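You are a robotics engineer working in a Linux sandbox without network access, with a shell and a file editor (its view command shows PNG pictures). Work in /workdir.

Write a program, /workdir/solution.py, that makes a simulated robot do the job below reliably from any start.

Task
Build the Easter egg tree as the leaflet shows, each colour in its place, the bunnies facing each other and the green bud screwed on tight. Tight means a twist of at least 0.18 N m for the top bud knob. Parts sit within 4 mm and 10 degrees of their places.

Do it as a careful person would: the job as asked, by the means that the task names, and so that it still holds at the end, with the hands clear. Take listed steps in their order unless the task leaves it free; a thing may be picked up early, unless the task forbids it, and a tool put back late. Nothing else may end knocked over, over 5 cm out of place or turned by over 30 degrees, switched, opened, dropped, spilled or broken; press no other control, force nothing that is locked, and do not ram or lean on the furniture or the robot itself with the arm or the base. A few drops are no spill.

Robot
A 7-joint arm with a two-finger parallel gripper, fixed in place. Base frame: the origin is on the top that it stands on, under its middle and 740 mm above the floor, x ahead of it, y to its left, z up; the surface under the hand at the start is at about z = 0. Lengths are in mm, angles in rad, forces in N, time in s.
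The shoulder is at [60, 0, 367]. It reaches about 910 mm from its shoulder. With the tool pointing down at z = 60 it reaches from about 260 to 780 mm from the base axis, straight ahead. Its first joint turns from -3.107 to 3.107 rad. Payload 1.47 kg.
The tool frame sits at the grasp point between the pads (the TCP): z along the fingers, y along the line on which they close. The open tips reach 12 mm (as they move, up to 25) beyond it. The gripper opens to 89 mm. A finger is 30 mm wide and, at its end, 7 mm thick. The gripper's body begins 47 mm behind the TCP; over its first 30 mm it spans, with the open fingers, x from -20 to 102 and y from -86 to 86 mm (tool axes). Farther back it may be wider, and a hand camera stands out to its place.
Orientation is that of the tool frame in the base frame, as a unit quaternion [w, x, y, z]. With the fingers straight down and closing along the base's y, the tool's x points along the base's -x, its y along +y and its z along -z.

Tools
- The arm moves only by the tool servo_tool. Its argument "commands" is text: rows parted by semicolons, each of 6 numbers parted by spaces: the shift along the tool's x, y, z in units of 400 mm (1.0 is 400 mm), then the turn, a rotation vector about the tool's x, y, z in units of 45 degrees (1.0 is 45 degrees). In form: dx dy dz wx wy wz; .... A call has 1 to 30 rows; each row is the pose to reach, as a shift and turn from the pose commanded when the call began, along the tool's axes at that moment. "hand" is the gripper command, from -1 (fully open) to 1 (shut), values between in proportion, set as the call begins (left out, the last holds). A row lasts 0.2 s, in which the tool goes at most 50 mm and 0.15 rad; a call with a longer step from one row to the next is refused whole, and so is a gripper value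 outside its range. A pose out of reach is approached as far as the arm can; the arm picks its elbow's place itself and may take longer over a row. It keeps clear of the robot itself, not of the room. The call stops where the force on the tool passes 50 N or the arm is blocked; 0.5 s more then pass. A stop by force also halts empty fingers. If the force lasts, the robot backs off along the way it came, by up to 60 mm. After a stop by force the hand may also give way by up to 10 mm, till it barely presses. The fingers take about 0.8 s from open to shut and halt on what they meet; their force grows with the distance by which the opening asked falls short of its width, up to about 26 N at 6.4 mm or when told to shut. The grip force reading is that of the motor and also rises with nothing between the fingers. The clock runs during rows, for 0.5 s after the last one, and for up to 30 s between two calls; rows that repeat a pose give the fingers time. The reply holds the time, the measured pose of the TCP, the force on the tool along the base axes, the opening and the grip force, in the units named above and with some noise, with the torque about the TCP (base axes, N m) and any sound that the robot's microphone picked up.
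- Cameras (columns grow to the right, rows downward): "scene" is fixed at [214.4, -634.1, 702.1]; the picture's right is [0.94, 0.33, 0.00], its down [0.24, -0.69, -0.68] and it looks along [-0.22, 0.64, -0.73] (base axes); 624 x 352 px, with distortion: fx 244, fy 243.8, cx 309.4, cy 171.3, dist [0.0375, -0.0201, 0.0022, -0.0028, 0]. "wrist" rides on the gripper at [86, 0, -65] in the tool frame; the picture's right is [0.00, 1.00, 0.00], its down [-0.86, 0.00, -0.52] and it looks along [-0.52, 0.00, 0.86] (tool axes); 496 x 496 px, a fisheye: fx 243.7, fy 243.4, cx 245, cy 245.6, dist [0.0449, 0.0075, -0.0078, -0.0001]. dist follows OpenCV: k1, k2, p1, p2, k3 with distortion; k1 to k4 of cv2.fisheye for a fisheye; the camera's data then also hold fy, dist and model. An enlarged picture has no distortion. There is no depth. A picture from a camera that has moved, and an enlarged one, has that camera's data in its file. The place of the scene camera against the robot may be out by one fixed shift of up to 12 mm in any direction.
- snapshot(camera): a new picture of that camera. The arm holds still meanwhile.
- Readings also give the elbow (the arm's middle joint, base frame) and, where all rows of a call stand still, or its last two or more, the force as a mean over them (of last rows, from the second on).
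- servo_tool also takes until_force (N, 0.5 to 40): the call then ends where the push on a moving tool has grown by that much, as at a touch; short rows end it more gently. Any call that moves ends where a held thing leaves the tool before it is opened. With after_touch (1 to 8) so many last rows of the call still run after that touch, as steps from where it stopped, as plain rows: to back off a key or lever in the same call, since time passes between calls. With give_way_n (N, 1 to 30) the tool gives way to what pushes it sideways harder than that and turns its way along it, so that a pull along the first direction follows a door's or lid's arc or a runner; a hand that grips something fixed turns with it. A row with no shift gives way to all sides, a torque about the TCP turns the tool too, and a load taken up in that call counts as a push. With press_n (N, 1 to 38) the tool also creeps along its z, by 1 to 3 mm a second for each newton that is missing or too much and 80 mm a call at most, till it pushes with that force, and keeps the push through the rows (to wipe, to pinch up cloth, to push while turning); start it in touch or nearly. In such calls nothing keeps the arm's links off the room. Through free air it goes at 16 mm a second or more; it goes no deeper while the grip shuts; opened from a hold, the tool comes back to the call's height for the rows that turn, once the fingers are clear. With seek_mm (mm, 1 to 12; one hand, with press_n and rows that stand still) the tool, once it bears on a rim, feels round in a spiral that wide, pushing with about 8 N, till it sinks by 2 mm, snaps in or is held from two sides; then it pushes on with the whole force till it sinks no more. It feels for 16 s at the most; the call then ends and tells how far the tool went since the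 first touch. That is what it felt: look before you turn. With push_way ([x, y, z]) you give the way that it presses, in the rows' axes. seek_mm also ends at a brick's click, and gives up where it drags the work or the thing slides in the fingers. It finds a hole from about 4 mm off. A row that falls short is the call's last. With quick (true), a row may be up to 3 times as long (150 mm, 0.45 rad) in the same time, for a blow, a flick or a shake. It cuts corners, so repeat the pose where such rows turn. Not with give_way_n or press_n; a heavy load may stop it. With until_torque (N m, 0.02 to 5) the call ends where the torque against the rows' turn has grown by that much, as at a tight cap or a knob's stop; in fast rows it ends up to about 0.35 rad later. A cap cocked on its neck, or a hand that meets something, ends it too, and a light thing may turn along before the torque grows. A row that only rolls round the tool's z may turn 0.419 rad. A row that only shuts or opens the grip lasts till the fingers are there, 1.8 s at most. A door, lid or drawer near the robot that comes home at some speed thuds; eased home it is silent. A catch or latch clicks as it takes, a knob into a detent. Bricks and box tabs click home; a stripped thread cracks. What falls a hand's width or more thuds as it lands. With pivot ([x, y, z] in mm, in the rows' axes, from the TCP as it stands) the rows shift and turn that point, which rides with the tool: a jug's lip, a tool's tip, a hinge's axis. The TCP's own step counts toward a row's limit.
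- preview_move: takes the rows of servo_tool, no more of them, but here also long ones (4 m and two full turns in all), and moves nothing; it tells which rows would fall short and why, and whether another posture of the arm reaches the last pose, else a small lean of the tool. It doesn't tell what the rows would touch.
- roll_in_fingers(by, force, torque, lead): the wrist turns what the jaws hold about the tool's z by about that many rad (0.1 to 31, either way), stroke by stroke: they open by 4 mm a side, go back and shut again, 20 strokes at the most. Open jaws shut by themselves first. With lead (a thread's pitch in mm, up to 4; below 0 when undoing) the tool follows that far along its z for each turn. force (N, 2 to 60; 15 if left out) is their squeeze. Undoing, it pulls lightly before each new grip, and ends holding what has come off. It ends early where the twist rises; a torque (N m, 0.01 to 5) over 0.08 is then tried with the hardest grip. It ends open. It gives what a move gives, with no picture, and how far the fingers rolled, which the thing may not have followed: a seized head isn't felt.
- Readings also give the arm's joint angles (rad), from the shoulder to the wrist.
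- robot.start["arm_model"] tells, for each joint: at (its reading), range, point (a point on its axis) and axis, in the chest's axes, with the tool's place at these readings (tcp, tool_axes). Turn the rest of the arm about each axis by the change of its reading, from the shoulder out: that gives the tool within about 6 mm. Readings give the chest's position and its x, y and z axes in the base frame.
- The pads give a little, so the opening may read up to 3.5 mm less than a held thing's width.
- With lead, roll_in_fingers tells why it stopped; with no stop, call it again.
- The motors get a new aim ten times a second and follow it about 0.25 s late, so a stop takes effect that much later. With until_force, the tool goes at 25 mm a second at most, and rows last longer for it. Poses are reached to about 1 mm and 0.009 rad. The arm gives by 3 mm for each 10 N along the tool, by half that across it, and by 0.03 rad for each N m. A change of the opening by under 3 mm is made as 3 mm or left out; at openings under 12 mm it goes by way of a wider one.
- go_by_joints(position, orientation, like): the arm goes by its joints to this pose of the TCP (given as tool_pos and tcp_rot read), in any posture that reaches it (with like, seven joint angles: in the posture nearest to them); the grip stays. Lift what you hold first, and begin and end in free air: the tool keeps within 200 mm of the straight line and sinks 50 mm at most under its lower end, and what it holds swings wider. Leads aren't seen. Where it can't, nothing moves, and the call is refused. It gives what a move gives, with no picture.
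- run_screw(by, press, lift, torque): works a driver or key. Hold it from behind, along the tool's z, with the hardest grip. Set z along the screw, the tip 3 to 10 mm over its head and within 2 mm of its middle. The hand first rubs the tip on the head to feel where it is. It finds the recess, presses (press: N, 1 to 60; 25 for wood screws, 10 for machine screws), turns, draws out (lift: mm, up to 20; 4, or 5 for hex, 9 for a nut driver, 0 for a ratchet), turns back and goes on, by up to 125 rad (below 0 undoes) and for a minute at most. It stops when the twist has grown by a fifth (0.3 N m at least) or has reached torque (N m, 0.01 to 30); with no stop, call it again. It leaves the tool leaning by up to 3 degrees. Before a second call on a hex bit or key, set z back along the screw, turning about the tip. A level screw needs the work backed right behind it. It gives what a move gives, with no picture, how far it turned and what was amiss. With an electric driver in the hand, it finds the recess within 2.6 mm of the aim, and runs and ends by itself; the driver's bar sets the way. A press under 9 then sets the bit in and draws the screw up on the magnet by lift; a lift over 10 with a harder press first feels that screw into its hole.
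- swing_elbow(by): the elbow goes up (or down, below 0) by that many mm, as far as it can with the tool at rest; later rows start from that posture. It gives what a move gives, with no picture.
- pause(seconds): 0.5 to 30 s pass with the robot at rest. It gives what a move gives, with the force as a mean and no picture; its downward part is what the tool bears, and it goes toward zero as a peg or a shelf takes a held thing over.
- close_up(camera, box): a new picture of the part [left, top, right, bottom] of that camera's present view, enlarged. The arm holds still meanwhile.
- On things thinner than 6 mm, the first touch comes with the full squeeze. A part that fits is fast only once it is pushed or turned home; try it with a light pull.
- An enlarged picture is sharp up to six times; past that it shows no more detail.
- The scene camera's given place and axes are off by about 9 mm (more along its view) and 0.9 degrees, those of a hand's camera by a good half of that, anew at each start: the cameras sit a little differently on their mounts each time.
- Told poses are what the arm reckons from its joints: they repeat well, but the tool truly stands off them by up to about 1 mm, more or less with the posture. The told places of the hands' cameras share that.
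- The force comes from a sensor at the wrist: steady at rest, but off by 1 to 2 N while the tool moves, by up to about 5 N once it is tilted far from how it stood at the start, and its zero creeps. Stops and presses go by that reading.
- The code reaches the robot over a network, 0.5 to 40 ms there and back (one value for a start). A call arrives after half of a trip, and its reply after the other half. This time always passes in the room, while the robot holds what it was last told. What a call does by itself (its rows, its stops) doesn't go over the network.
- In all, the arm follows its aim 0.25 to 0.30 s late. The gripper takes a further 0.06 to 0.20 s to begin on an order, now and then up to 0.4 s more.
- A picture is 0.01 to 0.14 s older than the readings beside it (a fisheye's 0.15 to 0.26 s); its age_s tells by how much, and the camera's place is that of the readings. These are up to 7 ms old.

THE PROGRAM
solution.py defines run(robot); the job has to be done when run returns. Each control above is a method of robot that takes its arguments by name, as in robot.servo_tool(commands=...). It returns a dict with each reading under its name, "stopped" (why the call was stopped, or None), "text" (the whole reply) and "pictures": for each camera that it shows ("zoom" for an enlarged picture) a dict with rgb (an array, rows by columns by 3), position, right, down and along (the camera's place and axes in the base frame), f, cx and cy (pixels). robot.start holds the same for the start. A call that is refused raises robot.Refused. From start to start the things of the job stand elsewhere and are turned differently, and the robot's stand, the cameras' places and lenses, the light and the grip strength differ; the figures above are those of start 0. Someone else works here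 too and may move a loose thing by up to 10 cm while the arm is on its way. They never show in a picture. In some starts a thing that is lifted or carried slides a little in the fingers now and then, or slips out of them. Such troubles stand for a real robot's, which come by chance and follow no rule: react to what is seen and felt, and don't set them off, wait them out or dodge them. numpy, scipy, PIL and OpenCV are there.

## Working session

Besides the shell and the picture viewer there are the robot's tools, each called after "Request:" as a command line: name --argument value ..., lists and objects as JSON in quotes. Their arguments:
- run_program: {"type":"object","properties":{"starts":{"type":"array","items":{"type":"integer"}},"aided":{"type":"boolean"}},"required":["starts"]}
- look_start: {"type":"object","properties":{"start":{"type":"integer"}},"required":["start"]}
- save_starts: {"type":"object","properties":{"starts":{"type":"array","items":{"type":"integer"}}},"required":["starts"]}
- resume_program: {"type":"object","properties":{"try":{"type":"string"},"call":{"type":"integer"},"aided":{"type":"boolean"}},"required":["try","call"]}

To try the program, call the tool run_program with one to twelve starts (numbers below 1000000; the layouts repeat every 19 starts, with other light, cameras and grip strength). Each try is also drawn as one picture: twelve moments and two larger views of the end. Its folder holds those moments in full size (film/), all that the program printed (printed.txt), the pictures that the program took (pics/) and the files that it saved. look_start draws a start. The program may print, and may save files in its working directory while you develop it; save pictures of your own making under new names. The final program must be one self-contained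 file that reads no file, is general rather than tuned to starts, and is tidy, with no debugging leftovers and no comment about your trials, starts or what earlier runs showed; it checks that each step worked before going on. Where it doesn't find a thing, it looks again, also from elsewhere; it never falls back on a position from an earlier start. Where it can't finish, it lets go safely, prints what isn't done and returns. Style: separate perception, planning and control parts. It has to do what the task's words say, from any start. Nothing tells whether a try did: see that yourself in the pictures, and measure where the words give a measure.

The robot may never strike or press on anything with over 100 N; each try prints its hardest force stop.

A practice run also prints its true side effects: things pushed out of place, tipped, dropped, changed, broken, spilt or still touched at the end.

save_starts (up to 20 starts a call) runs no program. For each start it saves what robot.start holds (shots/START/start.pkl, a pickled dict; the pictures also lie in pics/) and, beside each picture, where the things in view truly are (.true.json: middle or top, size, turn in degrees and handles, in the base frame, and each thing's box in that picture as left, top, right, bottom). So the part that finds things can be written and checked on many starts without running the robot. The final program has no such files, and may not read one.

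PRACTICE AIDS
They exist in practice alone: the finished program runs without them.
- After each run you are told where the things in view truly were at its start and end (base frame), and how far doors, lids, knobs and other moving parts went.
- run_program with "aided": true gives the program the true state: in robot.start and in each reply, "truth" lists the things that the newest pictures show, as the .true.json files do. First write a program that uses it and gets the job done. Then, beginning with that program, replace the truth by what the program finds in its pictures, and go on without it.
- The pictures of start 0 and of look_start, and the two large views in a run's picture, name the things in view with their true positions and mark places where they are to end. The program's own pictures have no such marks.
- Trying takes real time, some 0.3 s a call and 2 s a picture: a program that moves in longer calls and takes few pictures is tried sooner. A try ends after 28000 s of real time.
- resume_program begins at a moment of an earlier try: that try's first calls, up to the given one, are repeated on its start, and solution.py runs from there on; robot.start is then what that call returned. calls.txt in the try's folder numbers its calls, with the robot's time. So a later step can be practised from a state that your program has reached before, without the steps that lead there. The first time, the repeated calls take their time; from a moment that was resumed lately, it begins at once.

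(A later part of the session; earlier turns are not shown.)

```bash
cd /workdir; cat src/e_control.py
```

```text
# ======================================================================================
# Control
# ======================================================================================


class Trouble(Exception):
    """A move or a check went otherwise than planned."""


class Cramped(Trouble):
    """The arm could not follow a move in the posture that it was in."""


class Arm:
    """Moves the hand and takes its pictures. tool is the hand's pose, in the frame that the pictures are told in."""

    ROWS_A_CALL = 20

    def __init__(self, robot):
        self.robot, self.camera = robot, Camera()
        self.offset = np.zeros(3)
        self.held, self.grip_gap, self.release_gap = None, 0.0, 0.0
        self.read(robot.start)
        self.lens = self.wide_view().picture

    def read(self, reply):
        w, x, y, z = reply["tcp_rot"]
        self.told = np.array(reply["tool_pos"], float)
        self.tool = pose(self.told + self.offset, Rotation.from_quat([x, y, z, w]).as_matrix())
        self.joints = np.array(reply["joint angles"], float)
        self.gap, self.force, self.torque = reply["finger_gap"], np.array(reply["contact_force"]), np.array(reply["ft_torque"])
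        return reply

    @property
    def polar(self):
        polar, winding = to_polar(self.tool), np.degrees(self.joints[6] + self.joints[4] * np.cos(self.joints[5]))
        polar[3] = wrap(polar[3] + winding) - winding
        return polar

    @property
    def load(self):
        return moved_balls(self.held.pose, part_balls(self.held.kind)) if self.held else None

    # ---- Pictures -------------------------------------------------------------------------------

    def note_view(self, picture):
        view = View(self.camera, picture, self.gap, self.held)
        self.tool, self.offset = view.tool, view.tool[:3, 3] - self.told
        return view

    def wide_view(self):
        return self.note_view(self.robot.snapshot(camera="wrist")["pictures"]["wrist"])

    def enlarged_view(self, centre, half):
        size = np.array(self.lens["rgb"].shape[1::-1])
        centre = np.clip(centre, half + 1, size - half - 1)
        box = [int(value) for value in np.r_[centre - half, centre + half]]
        return self.note_view(self.robot.close_up(camera="wrist", box=box)["pictures"]["zoom"])

    def view_of(self, points, margin=6):
        """An enlarged view that takes in these points of the base frame."""
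        local = apply(inv(self.tool @ self.camera.mount), points)
        pixels = project(self.lens, np.vstack([local + sign * margin * axis for sign in (-1, 1) for axis in np.eye(3)[:2]]))
        return self.enlarged_view((pixels.min(0) + pixels.max(0)) / 2, np.clip(np.ptp(pixels, axis=0).max() / 2, 42, 120))

    # ---- Moves ----------------------------------------------------------------------------------

    @staticmethod
    def rows(moves):
        vectors = np.array([to_vector(move) for move in moves])
        for last, this in itertools.pairwise(vectors[:, 3:]):
            if norm(this - last) > np.pi:  # past half a turn, the turn goes on the same way
                this -= 2 * np.pi * unit(this)
        return ";".join(" ".join(f"{value:.6f}" for value in row) for row in vectors / np.repeat([400, np.pi / 4], 3))

    def command(self, name, **arguments):
        """Calls one of the robot's moving controls; returns why it was stopped, if it was."""
        try:
            reply = self.read(getattr(self.robot, name)(**arguments))
        except self.robot.Refused as refusal:
            raise Trouble(f"a move was refused: {refusal}") from refusal
        if self.held and (self.gap < self.grip_gap - 5 or "left the tool" in (reply["stopped"] or "")):
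            lost, self.held = self.held, None
            raise Trouble(f"the {lost.kind.name} has slipped out of the hand")
        return reply["stopped"]

    def servo(self, moves, **options):
        """Runs moves that are given in the tool's frame."""
        return self.command("servo_tool", commands=self.rows(moves), **options)

    def follow(self, tools, **options):
        """Goes through poses in free air and comes to rest at the last."""
        for first in range(0, len(tools), self.ROWS_A_CALL):
            part = tools[first:first + self.ROWS_A_CALL]
            stopped = self.servo([inv(self.tool) @ tool for tool in part + part[-1:] * 2], **options)
            if stopped:
                raise (Cramped if "robot's body" in stopped else Trouble)(f"a move was stopped: {stopped}")
            if norm(self.tool[:3, 3] - part[-1][:3, 3]) > 6:
                raise Cramped("a move fell short")

    def line_to(self, tool, step=12.0, **options):
        change = to_vector(inv(self.tool) @ tool)
        count = int(max(norm(change[:3]) / step, norm(change[3:]) / 0.06)) + 1
        self.follow([self.tool @ from_vector(change * (i + 1) / count) for i in range(count)], **options)

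    def settle_at(self, tool):
        """Goes the short way to a pose. The arm ignores tiny steps, so each correction is a small hop."""
        self.line_to(tool, 6)
        for _ in range(3):
            miss = to_vector(inv(tool) @ self.tool)
            if norm(self.tool[:2, 3] - tool[:2, 3]) > 0.25 or np.degrees(norm(miss[3:])) > 0.3:
                self.follow([shift(0, 0, 2.5) @ tool, tool])

    def raise_elbow(self):
        """The elbow drifts as the arm moves; this brings it back to where the planner expects it."""
        plain = likely_posture(self.tool)
        drop = 0 if plain is None else skeleton(plain)[1][2] - skeleton(self.joints)[1][2]
        if drop > 20:
            self.command("swing_elbow", by=float(min(drop, 400)))

    def can_follow(self, places, then=()):
        """Whether the arm can go through these polar places and then through those poses."""
        tools = [tool for a, b in itertools.pairwise([self.polar, *places]) for tool in polar_line(a, b, 160, 40)]
        try:
            reply = self.robot.preview_move(commands=self.rows([inv(self.tool) @ tool for tool in [*tools, *then]]))
        except self.robot.Refused:
            return False
        return "would fall short" not in reply

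    def sweep(self, places, space=None, then=()):
        """Goes through polar places; returns whether it got there, in a posture from which the poses of then are safe."""
        legs = [polar_line(a, b, 32, 7) for a, b in itertools.pairwise([self.polar, *places])]
        tools = [tool for leg in legs for tool in leg + leg[-1:]]
        while tools:
            part = tools[:self.ROWS_A_CALL]
            count = space.free_run(self.joints, part) if space else len(part)
            if count < len(part):  # stop early, so that the elbow can be put right first
                count -= count // 3
            if not count:
                return False
            try:
                self.follow(tools[:count])
            except Cramped:
                return False
            self.raise_elbow()
            del tools[:count]
        ahead = [tool for last in then for tool in polar_line(self.polar, to_polar(last), 15, 7)]
        return not space or space.free_run(self.joints, ahead) == len(ahead)

    def try_sweep(self, places):
        """Goes through polar places, without regard to the room, if they are in reach; returns whether it did."""
        return self.can_follow(places) and self.sweep(places)

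    def take_route(self, space, goal, then=()):
        """Goes to a polar place on a free route; returns whether it got there."""
        options = itertools.islice(routes(space, self.polar, goal, self.gap, self.load), 6)
        places = next((places for places in options if self.can_follow(places, then)), None)
        return places is not None and self.sweep(places, space, then)

    def unwind(self, space):
        """Rises into free air and, if the arm has wound itself up, takes it by its joints to a plain posture."""
        if not any(self.take_route(space, hub) for hub in hubs(self.polar)) and self.tool[2, 3] < 280:
            return
        for attempt in range(4):
            if abs(self.joints[[2, 4]]).max() < 1.3:
                return
            with contextlib.suppress(Trouble):
                for chain in unwinding_ways(space, self.joints, self.gap, self.load)[attempt:attempt + 1]:
                    for joints in chain:
                        tool = tool_at(joints)
                        x, y, z, w = Rotation.from_matrix(tool[:3, :3]).as_quat()
                        self.command("go_by_joints", position=tool[:3, 3].tolist(), orientation=[w, x, y, z], like=joints.tolist())

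    def try_travel(self, space, tool, then=()):
        """Goes to a pose on a free route, if need be unwinding the wrist on the way; returns whether it did."""
        if abs(self.joints[4]) < 2.3 and self.take_route(space, to_polar(tool), then):
            return True
        for _ in range(2):
            self.unwind(space)
            before = self.joints
            if self.take_route(space, to_polar(tool), then):
                return True
            if self.joints is before:
                break
        return False

    def travel(self, space, tool, then=()):
        if not self.try_travel(space, tool, then):
            raise Trouble("there is no free route")

    def feel(self, way, steps, force, **options):
        """Goes along a way of the base frame in these steps till something resists; returns whether it did."""
        along = self.tool[:3, :3].T @ way
        for first in range(0, len(steps), 28):
            distances = np.cumsum(steps[first:first + 28])
            if self.servo([pose(along * distance) for distance in distances], until_force=force, **options):
                return True
        return False

    def twist(self):
        """Grips hard, turns on a little about the tool's axis and opens again; returns the torque that held against it."""
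        gap, readings = self.gap, []
        for _ in range(3):
            self.servo([UPRIGHT] * 2)
            readings.append(self.torque @ self.tool[:3, 2])
        self.set_gap(0)
        for _ in range(8):
            self.servo([turn("z", 1.5)])
            readings.append(self.torque @ self.tool[:3, 2])
        self.set_gap(gap)
        return np.mean(readings[:3]) - np.mean(readings[-5:])

    @contextlib.contextmanager
    def way_back(self):
        """If what follows goes wrong, the hand comes straight back to where it is now."""
        tool, gap = self.tool, self.gap
        try:
            yield
        except Trouble:
            if not self.held:
                self.set_gap(max(gap, self.gap))
            self.line_to(tool, 5)
            raise

    def set_gap(self, gap):
        self.servo([UPRIGHT] * 3, hand=float(np.clip(1 - 2 * gap / WIDEST_GAP, -1, 1)))
```

```bash
cd /workdir; sed -n 1,400p src/c_perception.py
```

```text
# ======================================================================================
# Perception
# ======================================================================================

# Each colour: log(R/G) and log(B/G) against the table's wood, their spread, and the range of its log brightness.
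COLOURS = {
    "wood": (0.0, 0.0, 0.035, -1.3, 0.6), "timber": (0.15, -0.18, 0.035, -0.7, 0.4),
    "brown": (0.24, -0.17, 0.06, -2.0, -0.4), "clay": (0.44, -0.18, 0.06, -1.3, 0.2),
    "red": (1.05, 0.2, 0.17, -1.6, 0.2), "white": (-0.1, 0.21, 0.04, -0.7, 1.0),
    "green": (-0.38, -0.24, 0.06, -1.4, 0.4), "leaf": (-0.66, -0.3, 0.08, -1.8, 0.2),
    "blue": (-0.54, 0.5, 0.11, -1.2, 0.6), "purple": (0.1, 0.7, 0.1, -1.2, 0.6),
    "pink": (0.36, 0.37, 0.08, -1.0, 0.6), "yellow": (0.02, -0.75, 0.12, -1.2, 0.5),
    "dark": (-0.08, 0.15, 0.1, -5.0, -1.2), "glossy brown": (0.15, 0.0, 0.035, -1.3, -0.45),
}
COLOUR_INDEX = {name: i for i, name in enumerate(COLOURS)}
COLOUR_TABLE = np.array(list(COLOURS.values()), np.float32).T
MOUNT_SPREAD = [6, 6, 6, 0.5, 0.5, 0.5]
LOOKALIKES = {"brown": ["glossy brown", "timber"], "timber": ["brown"], "clay": ["red"], "green": ["leaf"], "leaf": ["green"]}


@dataclass(eq=False)
class Thing:
    """A thing of some kind at a pose: in the base frame, or in the tool's frame if it is in the hand."""

    kind: Kind
    pose: np.ndarray
    in_hand: bool = False

    @property
    def centre(self):
        return apply(self.pose, self.kind.centre)

    @property
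    def upright(self):
        return self.pose[2, 2] > 0.9


def log_colour(rgb):
    logs = np.log(np.maximum(rgb, 0) + 3)
    return logs[..., 0] - logs[..., 1], logs[..., 2] - logs[..., 1], logs.mean(-1)


def wood_colour(images):
    """The log colour of the table in these pictures, or None where too little of it shows."""
    u, v, light = log_colour(np.concatenate([image[::3, ::3].reshape(-1, 3) for image in images]).astype(np.float32))
    wood = (u > 0.02) & (u < 0.25) & (v < -0.16) & (v > -0.42) & (light > 4.1)
    return np.array([np.median(channel[wood]) for channel in (u, v, light)]) if wood.mean() > 0.04 else None


class Camera:
    """What is known of the hand camera: the error of its mount and the colour of the table's wood."""

    def __init__(self):
        self.error, self.calibrated = np.eye(4), False
        self.wood = np.array([0.13, -0.27, 4.8])

    @property
    def mount(self):
        return CAMERA_MOUNT @ self.error


class View:
    """A picture of the hand camera, with the pose of the hand that took it, its fingers and what they held."""

    def __init__(self, camera, picture, gap, held=None):
        self.camera, self.picture, self.gap = camera, picture, gap
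        self.hand = [Thing(fingers_kind(gap), UPRIGHT, True)] + ([held] if held else [])
        left, _, right = np.linalg.svd(np.c_[picture["right"], picture["down"], picture["along"]])
        self.tool = pose(picture["position"], left @ right) @ inv(CAMERA_MOUNT)
        self.place = tuple(np.round(np.asarray(picture["position"]) / 2))
        self.image = cv2.GaussianBlur(picture["rgb"].astype(np.float32), (0, 0), 0.7)
        self.size, self.wide = np.array(self.image.shape[1::-1]), picture.get("model") == "fisheye"
        wood = wood_colour([self.image])
        self.wood_light = camera.wood[2] if wood is None else wood[2]

    def sees(self, thing):
        """The pose of a thing in the camera's frame."""
        return inv(self.camera.mount if thing.in_hand else self.tool @ self.camera.mount) @ thing.pose

    def pixels(self, points):
        return project(self.picture, points)

    def contains(self, pixels, border):
        inside = ((pixels > border) & (pixels < self.size - 1 - border)).all(-1)
        if self.wide:
            inside &= norm(pixels - self.size / 2, axis=-1) < 0.53 * self.size[0]
        return inside

    def shares(self, rgb):
        """For each pixel, how likely each of the colours is."""
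        u, v, light = (channel[..., None] for channel in log_colour(rgb))
        mean_u, mean_v, spread, darkest, brightest = COLOUR_TABLE
        variance = spread**2 + (1.5 * np.exp(-light)) ** 2
        light = light - np.float32(self.wood_light)
        u, v = u - np.float32(self.camera.wood[0]), v - np.float32(self.camera.wood[1])
        misfit = np.sqrt(((u - mean_u) ** 2 + (v - mean_v) ** 2) / (variance + 0.05**2)
                         + (light - np.clip(light, darkest, brightest)) ** 2 / 0.2**2)
        likelihood = np.exp(-2.5 * (misfit - misfit.min(-1, keepdims=True)))
        return likelihood / likelihood.sum(-1, keepdims=True)

    def colours(self):
        return self.shares(self.image).astype(np.float16)


def project(picture, points):
    """The pixels of points that are given in the camera's frame."""
    if picture.get("model") == "fisheye":
        off_axis = np.hypot(points[..., 0], points[..., 1]) + 1e-9
        angle = np.arctan2(off_axis, points[..., 2]).clip(max=1.5)
        plane = points[..., :2] * (angle * np.polyval([*picture["dist"][3::-1], 1], angle**2) / off_axis)[..., None]
    else:
        plane = points[..., :2] / np.maximum(points[..., 2:], 1.0)
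    return plane * [picture["f"], picture.get("fy", picture["f"])] + [picture["cx"], picture["cy"]]


def share_of(shares, colour, shaded=False):
    """The share of a colour and of those that pass for it; in the shade, brown and leaf green look just dark."""
    names = [colour, *LOOKALIKES.get(colour, [])] + ["dark"] * (shaded and colour in ("brown", "leaf"))
    return sum(shares[..., COLOUR_INDEX[name]] for name in names)


def sample(image, pixels, how=cv2.INTER_LINEAR):
    pixels = pixels.astype(np.float32)
    return cv2.remap(image, pixels[..., 0], pixels[..., 1], how, borderMode=cv2.BORDER_REPLICATE)


def hidden(view, points, things, margin):
    """Which points, given in the camera's frame, one of the things covers."""
    covered = np.zeros(len(points), bool)
    directions = unit(points)
    for thing in things:
        frame = view.sees(thing)
        centre = apply(frame, thing.kind.centre)
        near = ~covered & (norm(np.cross(directions, centre), axis=1) < thing.kind.radius + 2 * margin)
        if near.any():
            back = inv(frame)
            local = apply(back, points[near])
            covered[near] = np.any([solid.hides(back[:3, 3], local, margin) for solid in thing.kind.solids], 0)
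    return covered


# ---- Fitting models to the edges in pictures ----------------------------------------------------


class Guess:
    """A thing whose pose is to be fitted. spread: how far it may be off along and about the axes of frame."""

    def __init__(self, thing, spread, frame=None, views=None):
        self.thing, self.first, self.views = thing, thing.pose, views
        self.frame = pose(thing.centre) if frame is None else frame
        self.spread = np.r_[spread[:3], np.radians(spread[3:])]
        self.tally = {}  # for each view: how many points of its outline lie on edges, and of how many

    def support(self, views=None):
        """The share of its outline that lies on edges of the pictures."""
        good, sought = np.sum([(0, 0)] + [self.tally.get(view, (0, 0)) for view in views or self.tally], 0)
        return good / max(sought, 15)

    def move(self, change):
        self.thing.pose = self.frame @ from_vector(change) @ inv(self.frame) @ self.first


def outline_samples(view, thing, others, spacing):
    """Points on the visible outline of a thing: (piece, points in its frame, pixels, outward normals)."""
    frame = view.sees(thing)
    eye = inv(frame)[:3, 3]
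    for piece in [solid for solid in thing.kind.solids if solid.colour] + thing.kind.rims:
        ends = piece.outline(eye)
        ends = ends[(apply(frame, ends)[..., 2] > 15).all(1)]
        if not len(ends):
            continue
        lengths = norm(np.diff(view.pixels(apply(frame, ends)), axis=1)[:, 0], axis=1).clip(1e-6, 3000)
        total = np.cumsum(lengths)
        at = np.arange(spacing / 2, total[-1], spacing)
        edge = np.searchsorted(total, at)
        way = ends[edge, 1] - ends[edge, 0]
        points = ends[edge, 1] - ((total[edge] - at) / lengths[edge])[:, None] * way
        pixels = view.pixels(apply(frame, points))
        keep = view.contains(pixels, 8)
        for solid in thing.kind.solids:
            if solid is not piece and isinstance(piece, Solid) and keep.any():
                keep[keep] = ~solid.hides(eye, points[keep], 0.25)
        if keep.any():
            keep[keep] = ~hidden(view, apply(frame, points[keep]), others, 0.6)
        if keep.any():
            points, pixels, way = points[keep], pixels[keep], unit(way[keep])
            normals = unit(view.pixels(apply(frame, points + 0.1 * way)) - pixels)[:, ::-1] * [1, -1]
            inward = view.pixels(apply(frame, points + 0.1 * unit(piece.centre - points))) - pixels
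            yield piece, points, pixels, -normals * np.sign((normals * inward).sum(1))[:, None]


def find_edges(view, piece, pixels, normals, reach):
    """Along each normal, the offset to the edge where the colour of a piece, or an opening, ends."""
    steps = np.arange(-np.ceil(reach.max()) - 4, np.ceil(reach.max()) + 4.1, 0.5)
    lines = pixels[:, None] + steps[:, None] * normals[:, None]
    across = 1.5 * (normals[:, ::-1] * [1, -1])[:, None]
    profile = sum(sample(view.image, lines + k * across, cv2.INTER_CUBIC) for k in (-1, 0, 1)) / 3
    slope = profile[:, 10:-6] - profile[:, 6:-10]
    strength = norm(slope, axis=2)
    contrast = strength / (profile[:, 8:-8].mean(2) + 25)
    if piece.colour:
        shares = view.shares(profile)
        fits = np.max([(share[:, :-16] + share[:, 4:-12] - share[:, 12:-4] - share[:, 16:]) / 2
                       for share in (share_of(shares, piece.colour, True), -0.7 * shares[..., COLOUR_INDEX["wood"]])], 0)
        fits = np.maximum(fits, 0.3 * (contrast > 0.2))
    else:
        fits = np.where(slope.sum(2) > 0, 1.0, 1.0 - piece.dark)
    steps = steps[8:-8]
    usable = (fits > 0.25) & (contrast > 0.05) & (abs(steps) <= reach[:, None])
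    usable[:, 1:-1] &= (strength[:, 1:-1] >= strength[:, :-2]) & (strength[:, 1:-1] > strength[:, 2:])
    usable[:, [0, -1]] = False
    score = usable * fits * np.sqrt(contrast) * np.exp(-((steps / reach[:, None]) ** 2))
    row, best = np.arange(len(pixels)), score.argmax(1).clip(1, len(steps) - 2)
    left, peak, right = (strength[row, best + k] for k in (-1, 0, 1))
    return steps[best] + 0.25 * (left - right) / np.minimum(left - 2 * peak + right, -1e-6), usable[row, best]


def pixel_rates(view, points, normals):
    """How far the pixels go along their normals for each mm that the points go along the camera's axes."""
    here = view.pixels(points)
    return np.stack([((view.pixels(points + 0.01 * axis) - here) * normals).sum(1) / 0.01 for axis in np.eye(3)], 1)


def match_outline(view, thing, others, reach):
    """The outline's points, the edges found for them within reach (mm), and how many were looked for."""
    found, sought = [], 0
    for piece, points, pixels, normals in outline_samples(view, thing, others, 6):
        scale = norm(pixel_rates(view, apply(view.sees(thing), points), normals), axis=1)
        offsets, ok = find_edges(view, piece, pixels, normals, (max(reach, 2 * piece.tolerance) * scale).clip(2.5, 45))
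        found.append(np.c_[points, pixels + offsets[:, None] * normals, normals, np.full(len(ok), piece.tolerance)][ok])
        sought += len(points)
    return np.vstack(found) if found else np.zeros((0, 8)), sought


def fit(guesses, views, around=(), reaches=(4, 2, 1, 0.6), mount_spread=None):
    """Moves the guessed things, and the camera's mount if it has a spread, till outlines lie on edges.

    Each place from which pictures were taken may be a little off as well, as the arm's told poses are.
    """
    camera, first_error = views[0].camera, views[0].camera.error
    places = sorted({view.place for view in views})
    arm_spread = np.r_[[0.25] * 3, np.radians([0.05] * 3)] * (1 if len(places) > 1 else 1e-3)
    spreads = [guess.spread for guess in guesses] + [arm_spread] * len(places)
    spreads.append(np.full(6, 1e-7) if mount_spread is None else np.r_[mount_spread[:3], np.radians(mount_spread[3:])])
    prior = 1 / np.concatenate(spreads) ** 2
    state = np.zeros((len(spreads), 6))
    for reach in reaches:
        matches = []
        for (g, guess), view in itertools.product(enumerate(guesses), views):
            if guess.views is None or view in guess.views:
                others = [thing for thing in (*around, *view.hand) if thing is not guess.thing]
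                place = len(guesses) + places.index(view.place)
                matches.append((g, place, view, *match_outline(view, guess.thing, others, reach)))
        for _ in range(4):
            curvature, gradient = np.diag(prior), prior * state.ravel()
            for g, place, view, found, sought in matches:
                guesses[g].tally[view] = 0, sought
                if not len(found):
                    continue
                thing = guesses[g].thing
                frame = view.sees(thing) if thing.in_hand else from_vector(state[place]) @ view.sees(thing)
                points = apply(frame, found[:, :3])
                rates = pixel_rates(view, points, found[:, 5:7])
                scale = norm(rates, axis=1)
                misses = ((view.pixels(points) - found[:, 3:5]) * found[:, 5:7]).sum(1) / scale
                rates /= scale[:, None]
                noise = np.hypot(0.4 / scale, found[:, 7])
                guesses[g].tally[view] = (abs(misses) < 3 * noise).sum(), sought
                noise = np.maximum(noise, reach / 4)
                weights = min(1, 60 / sought) / (noise**2 + misses**2)
                to_guess = inv(guesses[g].frame) @ thing.pose @ inv(frame)
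                turned = rates @ to_guess[:3, :3].T
                jacobian = np.zeros((len(points), len(spreads), 6))
                jacobian[:, g] = np.c_[turned, np.cross(apply(to_guess, points) - state[g, :3], turned)]
                jacobian[:, -1] = -np.c_[rates, np.cross(points, rates)]
                jacobian[:, place] = 0 if thing.in_hand else -jacobian[:, -1]
                jacobian = jacobian.reshape(len(points), -1)
                curvature = curvature + jacobian.T @ (weights[:, None] * jacobian)
                gradient = gradient + jacobian.T @ (weights * misses)
            state -= np.linalg.solve(curvature, gradient).reshape(-1, 6)
            for guess, change in zip(guesses, state):
                guess.move(change)
            camera.error = first_error @ from_vector(state[-1])


# ---- Finding things by their silhouettes --------------------------------------------------------


def paint(canvas, pixels, value):
    """Fills the convex hull of the pixels."""
    hull = cv2.convexHull(np.clip(pixels, -3000, 3000).astype(np.float32))
    cv2.fillConvexPoly(canvas, np.round(hull * 16).astype(np.int32), value, cv2.LINE_8, 4)


def ground_grid(centre, cells, cell):
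    """Points on a level square that reaches so many cells each way from centre; rows run along y."""
    y, x = np.mgrid[-cells:cells + 1, -cells:cells + 1] * cell
    return np.dstack([x, y, 0 * x]) + centre


class Evidence:
    """The colours in a view, less the pixels that lie beyond the table or that known things account for."""

    def __init__(self, view, known=(), table=None):
        self.view = view
        self.camera = view.tool @ view.camera.mount
        self.shares = view.colours
        self.colour, self.colour_share, self.plan_pixels = None, None, None
        pixels = np.dstack(np.meshgrid(*map(np.arange, view.size)))
        self.telling = view.contains(pixels, 1).astype(np.float32)
        if table:
            edge = rectangle(*(2 * table.half - 24))
            self.telling *= self.silhouette([prism(edge, -0.1, 0)], view.sees(Thing(None, table.frame)))
        for thing in view.hand:
            self.cover(thing, 5)
        for thing in known:
            self.cover(thing)

    def silhouette(self, solids, frame):
        mask = np.zeros(self.telling.shape, np.uint8)
        for solid in solids:
            ends = apply(frame, solid.outline(inv(frame)[:3, 3]))
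            points = np.linspace(ends[:, 0], ends[:, 1], 2 + int(solid.radius / 6)).reshape(-1, 3)
            points[:, 2] = points[:, 2].clip(min=3)
            if (points[:, 2] > 3).any():
                paint(mask, self.view.pixels(points), 1)
        return mask

    def cover(self, thing, grow=2):
        mask = self.silhouette(thing.kind.solids, self.view.sees(thing))
        self.telling[cv2.dilate(mask, np.ones((2 * grow + 1,) * 2, np.uint8)) > 0] = 0

    def share(self, colour):
        """How likely each pixel is to show a thing of that colour; the bore of a brown sleeve looks dark."""
        if colour != self.colour:
            self.colour, self.colour_share = colour, share_of(self.shares, colour, colour == "brown").astype(np.float32)
        return self.colour_share

    def verdict(self, colour):
        """Per pixel: 1 where the colour shows, -0.8 where the bare table does, -0.4 elsewhere."""
        return 1.4 * self.share(colour) - 0.4 - 0.4 * self.shares[..., COLOUR_INDEX["wood"]]

    def pixels(self, points):
        local = apply(inv(self.camera), points)
        return np.where(local[..., 2:] > 10, self.view.pixels(local), -9).astype(np.float32)

    def read(self, image, pixels):
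        """The image's values at the pixels, and whether they tell anything."""
        telling = sample(self.telling, pixels)
        return sample(image, pixels) * telling, telling

    def sharpness(self, point):
        """Pixels for each mm at a point of the base frame; 0 where the view tells nothing near it."""
        pixels = self.pixels(ground_grid(point, 2, 10))
        telling = sample(self.telling, pixels)
        if not telling[1:4, 1:4].any() or pixels.min() == -9:
            return 0.0
        area = abs(np.linalg.det([pixels[2, 3] - pixels[2, 2], pixels[3, 2] - pixels[2, 2]]))
        return np.sqrt(area) / 10 * telling.mean()


PLAN = ground_grid((300, 0, 14), 230, 4)


def overhead_map(evidence, colour):
    """The share of a colour over the whole workplace, just above the table, as the mean of all views."""
    shares = weights = 0
    for each in evidence:
        if each.plan_pixels is None:
            each.plan_pixels = each.pixels(PLAN)
        share, telling = each.read(each.share(colour), each.plan_pixels)
        weight = (each.view.picture["f"] / 250) ** 2
        shares, weights = shares + weight * share, weights + weight * telling
    return shares / np.maximum(weights, 0.9)


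@dataclass(eq=False)
class Match:
    """A pose at which a kind explains so many square mm of colour, a share fill of its silhouette."""

    kind: Kind
    pose: np.ndarray
    area: float
    fill: float


def matches(evidence, kind, site, radius, cell):
    """The best place within radius of site for each attitude and turn of a kind, the best of all first."""
    site = np.asarray(site, float)
    ranked = sorted(((each.sharpness(site + [0, 0, 10]), i) for i, each in enumerate(evidence)), reverse=True)
    chosen = [(evidence[i], sharpness) for sharpness, i in ranked[:6] if sharpness > 0.05]
    if not chosen:
        return []
    colours = [kind.colour, *LOOKALIKES.get(kind.colour, [])]
    solids = [solid for solid in kind.solids if solid.colour in colours]
    play = int(np.ceil(radius / cell))
    half = int((kind.radius + min(np.ptp(np.vstack([s.points for s in solids])[:, 2]), 90) + 8) / cell)
```

```bash
cd /workdir; sed -n 400,740p src/c_perception.py
```

```text
    half = int((kind.radius + min(np.ptp(np.vstack([s.points for s in solids])[:, 2]), 90) + 8) / cell)
    grid = ground_grid(site, half + play, cell)
    patches = [each.read(each.verdict(kind.colour), each.pixels(grid)) for each, _ in chosen]
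    weights = np.array([sharpness for _, sharpness in chosen]) ** 2
    weights /= weights.sum()

    def attempt(attitude, angle):
        rest = pose(site) @ turn("z", angle) @ kind.resting(attitude)
        clouds = [apply(rest, solid.points) - site for solid in solids]
        score, shadows = 0, []
        for (each, _), (verdict, _), weight in zip(chosen, patches, weights):
            eye, shadow = each.camera[:3, 3] - site, np.zeros((2 * half + 1,) * 2, np.float32)
            for cloud in clouds:
                stretch = eye[2] / np.maximum(eye[2] - cloud[:, 2:], 5)
                paint(shadow, (eye[:2] + (cloud[:, :2] - eye[:2]) * stretch) / cell + half, 1)
            x, y, w, h = cv2.boundingRect(shadow.astype(np.uint8))
            if w:
                window = verdict[y:y + h + 2 * play, x:x + w + 2 * play].astype(np.float32)
                score = score + weight * cv2.matchTemplate(window, shadow[y:y + h, x:x + w], cv2.TM_CCORR)
            shadows.append(shadow)
        row, col = np.unravel_index(np.argmax(score), (2 * play + 1,) * 2)
        seen = sum(weight * (shadow * telling[row:row + 2 * half + 1, col:col + 2 * half + 1]).sum()
                   for shadow, (_, telling), weight in zip(shadows, patches, weights))
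        return Match(kind, shift((col - play) * cell, (row - play) * cell) @ rest,
                     np.max(score) * cell**2, np.max(score) / max(seen, 1))

    step = 7.5 if kind.radius > 60 else 20
    found = []
    for attitude in [UPRIGHT, *kind.lying]:
        period = (kind.period or step) if attitude is UPRIGHT else 360
        tried = {angle: attempt(attitude, angle) for angle in np.arange(0, period, step)}
        best = max(tried, key=lambda angle: tried[angle].area)
        for centre in {best, (best + 180) % 360} & set(tried):
            finer = [attempt(attitude, centre + k * step / 3) for k in (-1, 1) if len(tried) > 1]
            found.append(max([tried[centre], *finer], key=lambda match: match.area))
    return sorted(found, key=lambda match: -match.area)


def blobs(evidence, colour):
    """The centres and radii of the patches of a colour on the table, the largest first."""
    _, labels, stats, _ = cv2.connectedComponentsWithStats((overhead_map(evidence, colour) > 0.4).astype(np.uint8))
    order = [i for i in np.argsort(-stats[:, cv2.CC_STAT_AREA]) if i and stats[i, cv2.CC_STAT_AREA] >= 8]
    return [cv2.minEnclosingCircle(PLAN[labels == i][:, :2].astype(np.float32)) for i in order[:12]]


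@dataclass(eq=False)
class Table:
    frame: np.ndarray
    half: np.ndarray

    def margin(self, points):
        """How far inside the table's edge the points are."""
        return (self.half - abs(apply(inv(self.frame), points)[..., :2])).min(-1)


def find_table(evidence):
    """The rectangle round the wood that is about as bright as the wood before the robot; the floor is darker."""
    grid, sums, weights = ground_grid((300, 0, 0), 200, 6), 0, 0
    for each in evidence:
        pixels = each.pixels(grid)
        share, telling = each.read(each.share("wood"), pixels)
        sums, weights = sums + np.array([share, each.read(each.view.image.mean(2), pixels)[0]]), weights + telling
    share, light = sums / weights.clip(1)
    before = (share > 0.7) & (norm(grid - [350, 0, 0], axis=2) < 230)
    if before.sum() < 200:
        return None
    wood = (share > 0.7) & (light > 0.68 * np.median(light[before]))
    _, labels = cv2.connectedComponents(cv2.morphologyEx(wood.astype(np.uint8), cv2.MORPH_OPEN, np.ones((5, 5), np.uint8)))
    in_reach = (grid[..., 0] > 0) & (norm(grid - FIRST_AXIS, axis=2) < 500)
    points = grid[np.isin(labels, labels[in_reach]) & (labels > 0)]
    angle = cv2.minAreaRect(points[:, :2].astype(np.float32))[2]
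    bounds = {a: np.percentile(apply(turn("z", -a), points)[:, :2], [0.5, 99.5], axis=0)
              for a in angle + np.arange(-4, 4.1, 0.5)}
    angle = min(bounds, key=lambda a: np.ptp(bounds[a], axis=0).prod())
    return Table(turn("z", angle) @ shift(*bounds[angle].mean(0)), np.ptp(bounds[angle], axis=0) / 2 + 4)


def find_large(evidence, kind):
    """The stand or the leaflet, roughly: the best match on the largest patches of its colour."""
    found = [match for centre, radius in blobs(evidence, kind.colour)[:2] if radius > 50
             for match in matches(evidence, kind, (*centre, 0), 100, 5)[:1]]
    best = max(found, key=lambda match: match.area, default=None)
    if best is None or best.fill < 0.3:
        return None
    return Thing(kind, matches(evidence, kind, (*best.pose[:2, 3], 0), 20, 3)[0].pose)


def find_parts(evidence, kinds, floor, confirm):
    """Loose parts of the listed kinds: again and again the match that explains most, if the edges bear it out.

    floor gives the height of the ground at a place; confirm fits a thing to the edges and returns its support.
    """
    found = []
    for colour in dict.fromkeys(kind.colour for kind in sorted(kinds, key=lambda kind: -kind.radius)):
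        wanted, tried = [kind for kind in kinds if kind.colour == colour], {}
        while wanted:
            options = []
            for (centre, radius), kind in itertools.product(blobs(evidence, colour), dict.fromkeys(wanted)):
                key = (kind, *np.round([*centre, radius]))
                if key not in tried and radius > 0.25 * kind.radius:
                    play = min(100, 15 + max(0, radius - 0.8 * kind.radius) + max(0, kind.radius - radius) * 0.6)
                    cell = 2.5 if max(play, kind.radius) > 60 else 1.5
                    tried[key] = [match for match in matches(evidence, kind, (*centre, floor(centre)), play, cell)
                                  if match.fill > 0.22 and match.area > 110]
                options += [key] if tried.get(key) else []
            if not options:
                break
            key = max(options, key=lambda key: tried[key][0].area)
            rivals = [(match.area, Thing(match.kind, match.pose)) for match in tried[key]
                      if match.area > 0.7 * tried[key][0].area]
            rivals = [(confirm(thing), area * (1 if thing.upright else 0.85), thing) for area, thing in rivals]
            support, _, thing = max(rivals, key=lambda rival: rival[0] * rival[1])
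            tried[key] = []
            if support > 0.5:
                found.append(thing)
                wanted.remove(thing.kind)
                for each in evidence:
                    each.cover(thing, 1)
                tried = {key: value for key, value in tried.items()
                         if norm(np.array(key[1:3]) - thing.centre[:2]) > key[3] + thing.kind.radius}
    return found


# ---- The scene ----------------------------------------------------------------------------------


def presence(view, thing, others):
    """The share of a thing's visible bulk that shows its colour; None if too little of it is in view."""
    solids = [solid for solid in thing.kind.solids if solid.colour == thing.kind.colour]
    points = np.vstack([solid.centre + scale * (solid.points[::3] - solid.centre) for solid in solids for scale in (0.3, 0.7)])
    points = apply(view.sees(thing), points)
    pixels = view.pixels(points)
    seen = view.contains(pixels, 2) & (points[:, 2] > 10)
    seen[seen] = ~hidden(view, points[seen], [*others, *view.hand], 1.0)
    if seen.mean() < 0.15:
        return None
    return share_of(view.shares(sample(view.image, pixels[seen][None])), thing.kind.colour, True).mean()


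def levelled(thing):
    """The pose of a lying round part, turned about its own axis so that its y is level."""
    if thing.upright or thing.kind.period:
        return thing.pose
    axis = thing.pose[:3, 2]
    side = unit(np.cross([0, 0, 1], axis))
    return pose(thing.pose[:3, 3], np.c_[np.cross(side, axis), side, axis])


class Scene:
    """Where everything is believed to be: the loose parts, and for each step that is done its part."""

    def __init__(self):
        self.base = Thing(ROBOT_BASE, UPRIGHT)
        self.table = self.leaflet = self.stand = None
        self.loose, self.built = [], {}

    def fixtures(self):
        return [thing for thing in (self.leaflet, self.stand, *self.built.values()) if thing]

    def things(self, without=None):
        return [thing for thing in self.fixtures() + self.loose if thing is not without]

    def occluders(self):
        return [self.base, *self.things()]

    def seat(self, step):
        if step.support:
            return self.built[step.support].pose @ inv(step.support.seat) @ step.seat
        return self.stand.pose @ step.seat

    def floor(self, place):
        """The height of what a loose part at that place rests on."""
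        x, y, _ = apply(inv(self.stand.pose), (*place, 0))
        return STAND_TOP if abs(x) < 125 and abs(y) < 55 else 0.0

    def move_stand(self, frame):
        """Gives the stand a new pose and takes the built parts along."""
        for thing in self.built.values():
            thing.pose = frame @ inv(self.stand.pose) @ thing.pose
        self.stand = Thing(STAND, frame)

    def find_fixtures(self, views):
        """Finds the table, the leaflet and the stand in views of the whole workplace; returns whether it did."""
        camera, wide = views[0].camera, [view for view in views if view.wide]
        self.table = self.table if camera.calibrated else find_table([Evidence(view, [self.base]) for view in wide])
        evidence = [Evidence(view, [self.base], self.table) for view in wide]
        self.leaflet = find_large(evidence, LEAFLET) or self.leaflet
        if camera.calibrated and self.track_stand(views, 4) > 0.65:
            return True
        stand = find_large(evidence, STAND)
        if not (self.table and stand and self.leaflet):
            return False
        options, first_error = [], camera.error
        for angle in (0, 180):
            guess, camera.error = Guess(Thing(STAND, stand.pose @ turn("z", angle)), [8, 8, 1, 0.1, 0.1, 3]), first_error
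            fit([guess], views, [self.base], (12, 8, 5, 3, 2), None if camera.calibrated else MOUNT_SPREAD)
            options.append((guess.support(), guess.thing.pose, camera.error))
        support, frame, camera.error = max(options, key=lambda option: option[0])
        if support > 0.45:
            self.move_stand(frame)
        return support > 0.45

    def calibrate(self, stand_views, finger_views):
        """Finds the error of the camera's mount from how it sees the stand and the fingers."""
        guesses = [Guess(view.hand[0], [0.3, 0.1, 0.3, 0.2, 0.2, 0.2], views=[view]) for view in finger_views]
        guesses.append(Guess(self.stand, [8, 8, 1, 0.1, 0.1, 3], views=stand_views))
        fit(guesses, stand_views + finger_views, self.occluders(), (8, 5, 3, 2, 1, 0.6), MOUNT_SPREAD)
        return min(guesses[-1].support([view]) for view in stand_views) > 0.5

    def find_loose(self, views, kinds):
        """Finds the parts of these kinds that lie about; returns the patches (centre, radius) that call for a closer look."""
        fit([Guess(self.leaflet, [15, 15, 0.5, 0.1, 0.1, 4])], [view for view in views if view.wide],
            [self.base, self.stand], (20, 10, 5, 3))
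        evidence = [Evidence(view, [self.base, *self.fixtures()], self.table) for view in views]

        def confirm(part):
            sharpest = [each.view for each in sorted(evidence, key=lambda each: -each.sharpness(part.centre))[:5]]
            support = self.locate(part, sharpest, 4).support()
            if 0.2 < support < 0.6:
                leaning = Guess(Thing(part.kind, part.pose), [5, 5, 8, 8, 8, 5])
                fit([leaning], sharpest, self.occluders(), (10, 6, 4, 2, 1.2, 0.7))
                if leaning.support() - 0.15 > support:
                    support, part.pose = leaning.support() - 0.15, levelled(leaning.thing)
            return support

        self.loose = []
        self.loose = find_parts(evidence, kinds, self.floor, confirm)
        patches = [(part.centre, part.kind.radius) for part in self.loose if not part.upright and part.kind is not BUD]
        for kind in dict.fromkeys(kinds):
            if kinds.count(kind) > [part.kind for part in self.loose].count(kind):
                patches += [(np.array([*centre, 15]), kind.radius) for centre, _ in blobs(evidence, kind.colour)[:2]]
        return patches

    def locate(self, part, views, reach):
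        """Fits a loose part that is at most about reach off."""
        lean, spin = (0.2, 5 if part.kind.period else 0.01) if part.upright else (3, 5)
        guess = Guess(part, [reach, reach, 1 if part.upright else 1.5, lean, lean, spin])
        fit([guess], views, self.occluders(), [r for r in (6, 4, 2) if r <= reach] + [1.2, 0.7])
        part.pose = levelled(part)
        return guess

    def track_stand(self, views, reach):
        """Fits the stand anew; returns its support."""
        guess = Guess(Thing(STAND, self.stand.pose), [reach, reach, 0.5, 0.08, 0.08, reach / 2], self.stand.pose @ shift(*POST, 80))
        fit([guess], views, [self.base, *self.things(self.stand)], [r for r in (5, 3) if r <= 1.5 * reach] + [1.5, 0.7])
        if guess.support() > 0.4:
            self.move_stand(guess.thing.pose)
        return guess.support()

    def track_branch(self, step, views):
        """Fits a built branch, which may have tipped to either side on the post; returns its support."""
        branch, options = self.built[step], []
        seat = self.seat(step)
        level = seat @ turn("z", heading((inv(seat) @ branch.pose)[:2, 0])) @ shift(0, 0, BRANCH_THICKNESS / 2)
        for angle in (0, -ROCKING, ROCKING):
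            self.place_branch(step, level @ turn("y", angle) @ shift(0, 0, -BRANCH_THICKNESS / 2))
            guess = Guess(branch, [0.6, 0.6, 0.7, 0.8, 0.8, 2], level)
            fit([guess], views, self.occluders(), (4, 2, 1.2, 0.7))
            options.append((guess.support(), branch.pose))
        support, frame = max(options, key=lambda option: option[0])
        self.place_branch(step, frame)
        return support

    def place_branch(self, step, frame):
        """Gives a built branch a new pose and takes its eggs along."""
        self.built[step].pose = frame
        for other, egg in self.built.items():
            if other.support is step:
                egg.pose = self.seat(other)

    def track_held(self, held, views, play):
        """Fits the part in the hand within play; it counts as having slid only if that fits clearly better."""
        tool, first = views[-1].tool, held.pose
        level = pose((0, 0, fingertip(views[-1].gap) - 12), tool[:3, :3].T) @ turn("z", heading(tool[:3, 1]) - 90)

        def attempt(spread, reaches, handicap, slide=UPRIGHT):
            held.pose = level @ slide @ inv(level) @ first
            guess = Guess(held, spread, level)
            fit([guess], views, self.occluders(), reaches)
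            return guess.support() - handicap, held.pose

        options = [attempt(play * np.array([1, 0.7, 1, 2, 2, 1.5]), (1.2, 0.7), 0),
                   attempt([1, 0.3, 4, 1, 5, 0.6], (6, 3, 1.5, 0.7), 0.1)]
        if max(support for support, _ in options) < 0.6:
            options += [attempt([1.5, 0.3, 3, 1, 6, 0.6], (4, 2, 1.2, 0.7), 0.13, shift(0, 0, -drop) @ turn("y", angle))
                        for drop in (0, 5, 10) for angle in (-25, -12, 0, 12, 25)]
            options += [attempt([3, 2, 3, 5, 5, 5], (6, 4, 2, 1.2, 0.7), 0.18, turn(axis, angle))
                        for axis in "xz" for angle in (-8, 8)]
        support, frame = max(options, key=lambda option: option[0])
        held.pose = frame if support > 0.4 else first
        return support

    def sits(self, step, views):
        """Whether the views show a built part at its place; None if they show too little of that place.

        It counts as out of place only if another pose fits clearly better.
        """
        seat, others = self.seat(step), [self.base, *self.things(self.built[step])]
        part = Thing(step.kind, seat)
        shares = [share for view in views if (share := presence(view, part, others)) is not None]
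        if not shares or np.median(shares) < 0.35:
            return False if shares else None
        options = []
        for play, reaches, handicap in ((0.2, (2, 0.8), 0), (1, (6, 3, 1.5, 0.8), 0.2)):
            guess = Guess(Thing(step.kind, seat), play * np.array([1.5, 1.5, 3, 2.5, 2.5, 2.5 if step.kind.period else 0.01]))
            fit([guess], views, others, reaches)
            options.append((guess.support() - handicap, guess.thing))
        support, part = max(options, key=lambda option: option[0])
        if support < 0.3:
            return None
        miss = part.centre - apply(seat, part.kind.centre)
        if step.support:
            play = norm(step.seat[:2, 3] - POST) * np.radians(ROCKING)
            miss[2] = max(0, abs((inv(self.stand.pose @ step.seat) @ part.pose)[2, 3]) - play)
        return bool(norm(miss) < PLACE_TOLERANCE and np.degrees(norm(to_vector(inv(seat) @ part.pose)[3:])) < ANGLE_TOLERANCE)

    def doubts(self, views):
        """The built steps that the views do not show as done. What is on the post is proved by the part on top."""
        for step in self.built:
            if step.kind in BRANCHES:
                self.track_branch(step, views)
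        topmost = [step for step in self.built if step.on_post][-1:]
        return [step for step in self.built if (not step.on_post or step in topmost) and self.sits(step, views) is False]

    def intruded(self, view, place):
        """Whether the view shows colours near a place that no known thing accounts for."""
        evidence = Evidence(view, [], self.table)
        for thing in self.occluders():
            evidence.cover(thing, 9)
        bare = evidence.shares[..., [COLOUR_INDEX[name] for name in ("wood", "timber", "dark")]].sum(-1).astype(np.float32)
        strange, _ = evidence.read(1 - bare, evidence.pixels(ground_grid((*place[:2], 10), 45, 2)))
        return cv2.erode((strange > 0.7).astype(np.uint8), np.ones((6, 6), np.uint8), borderValue=0).any()
```

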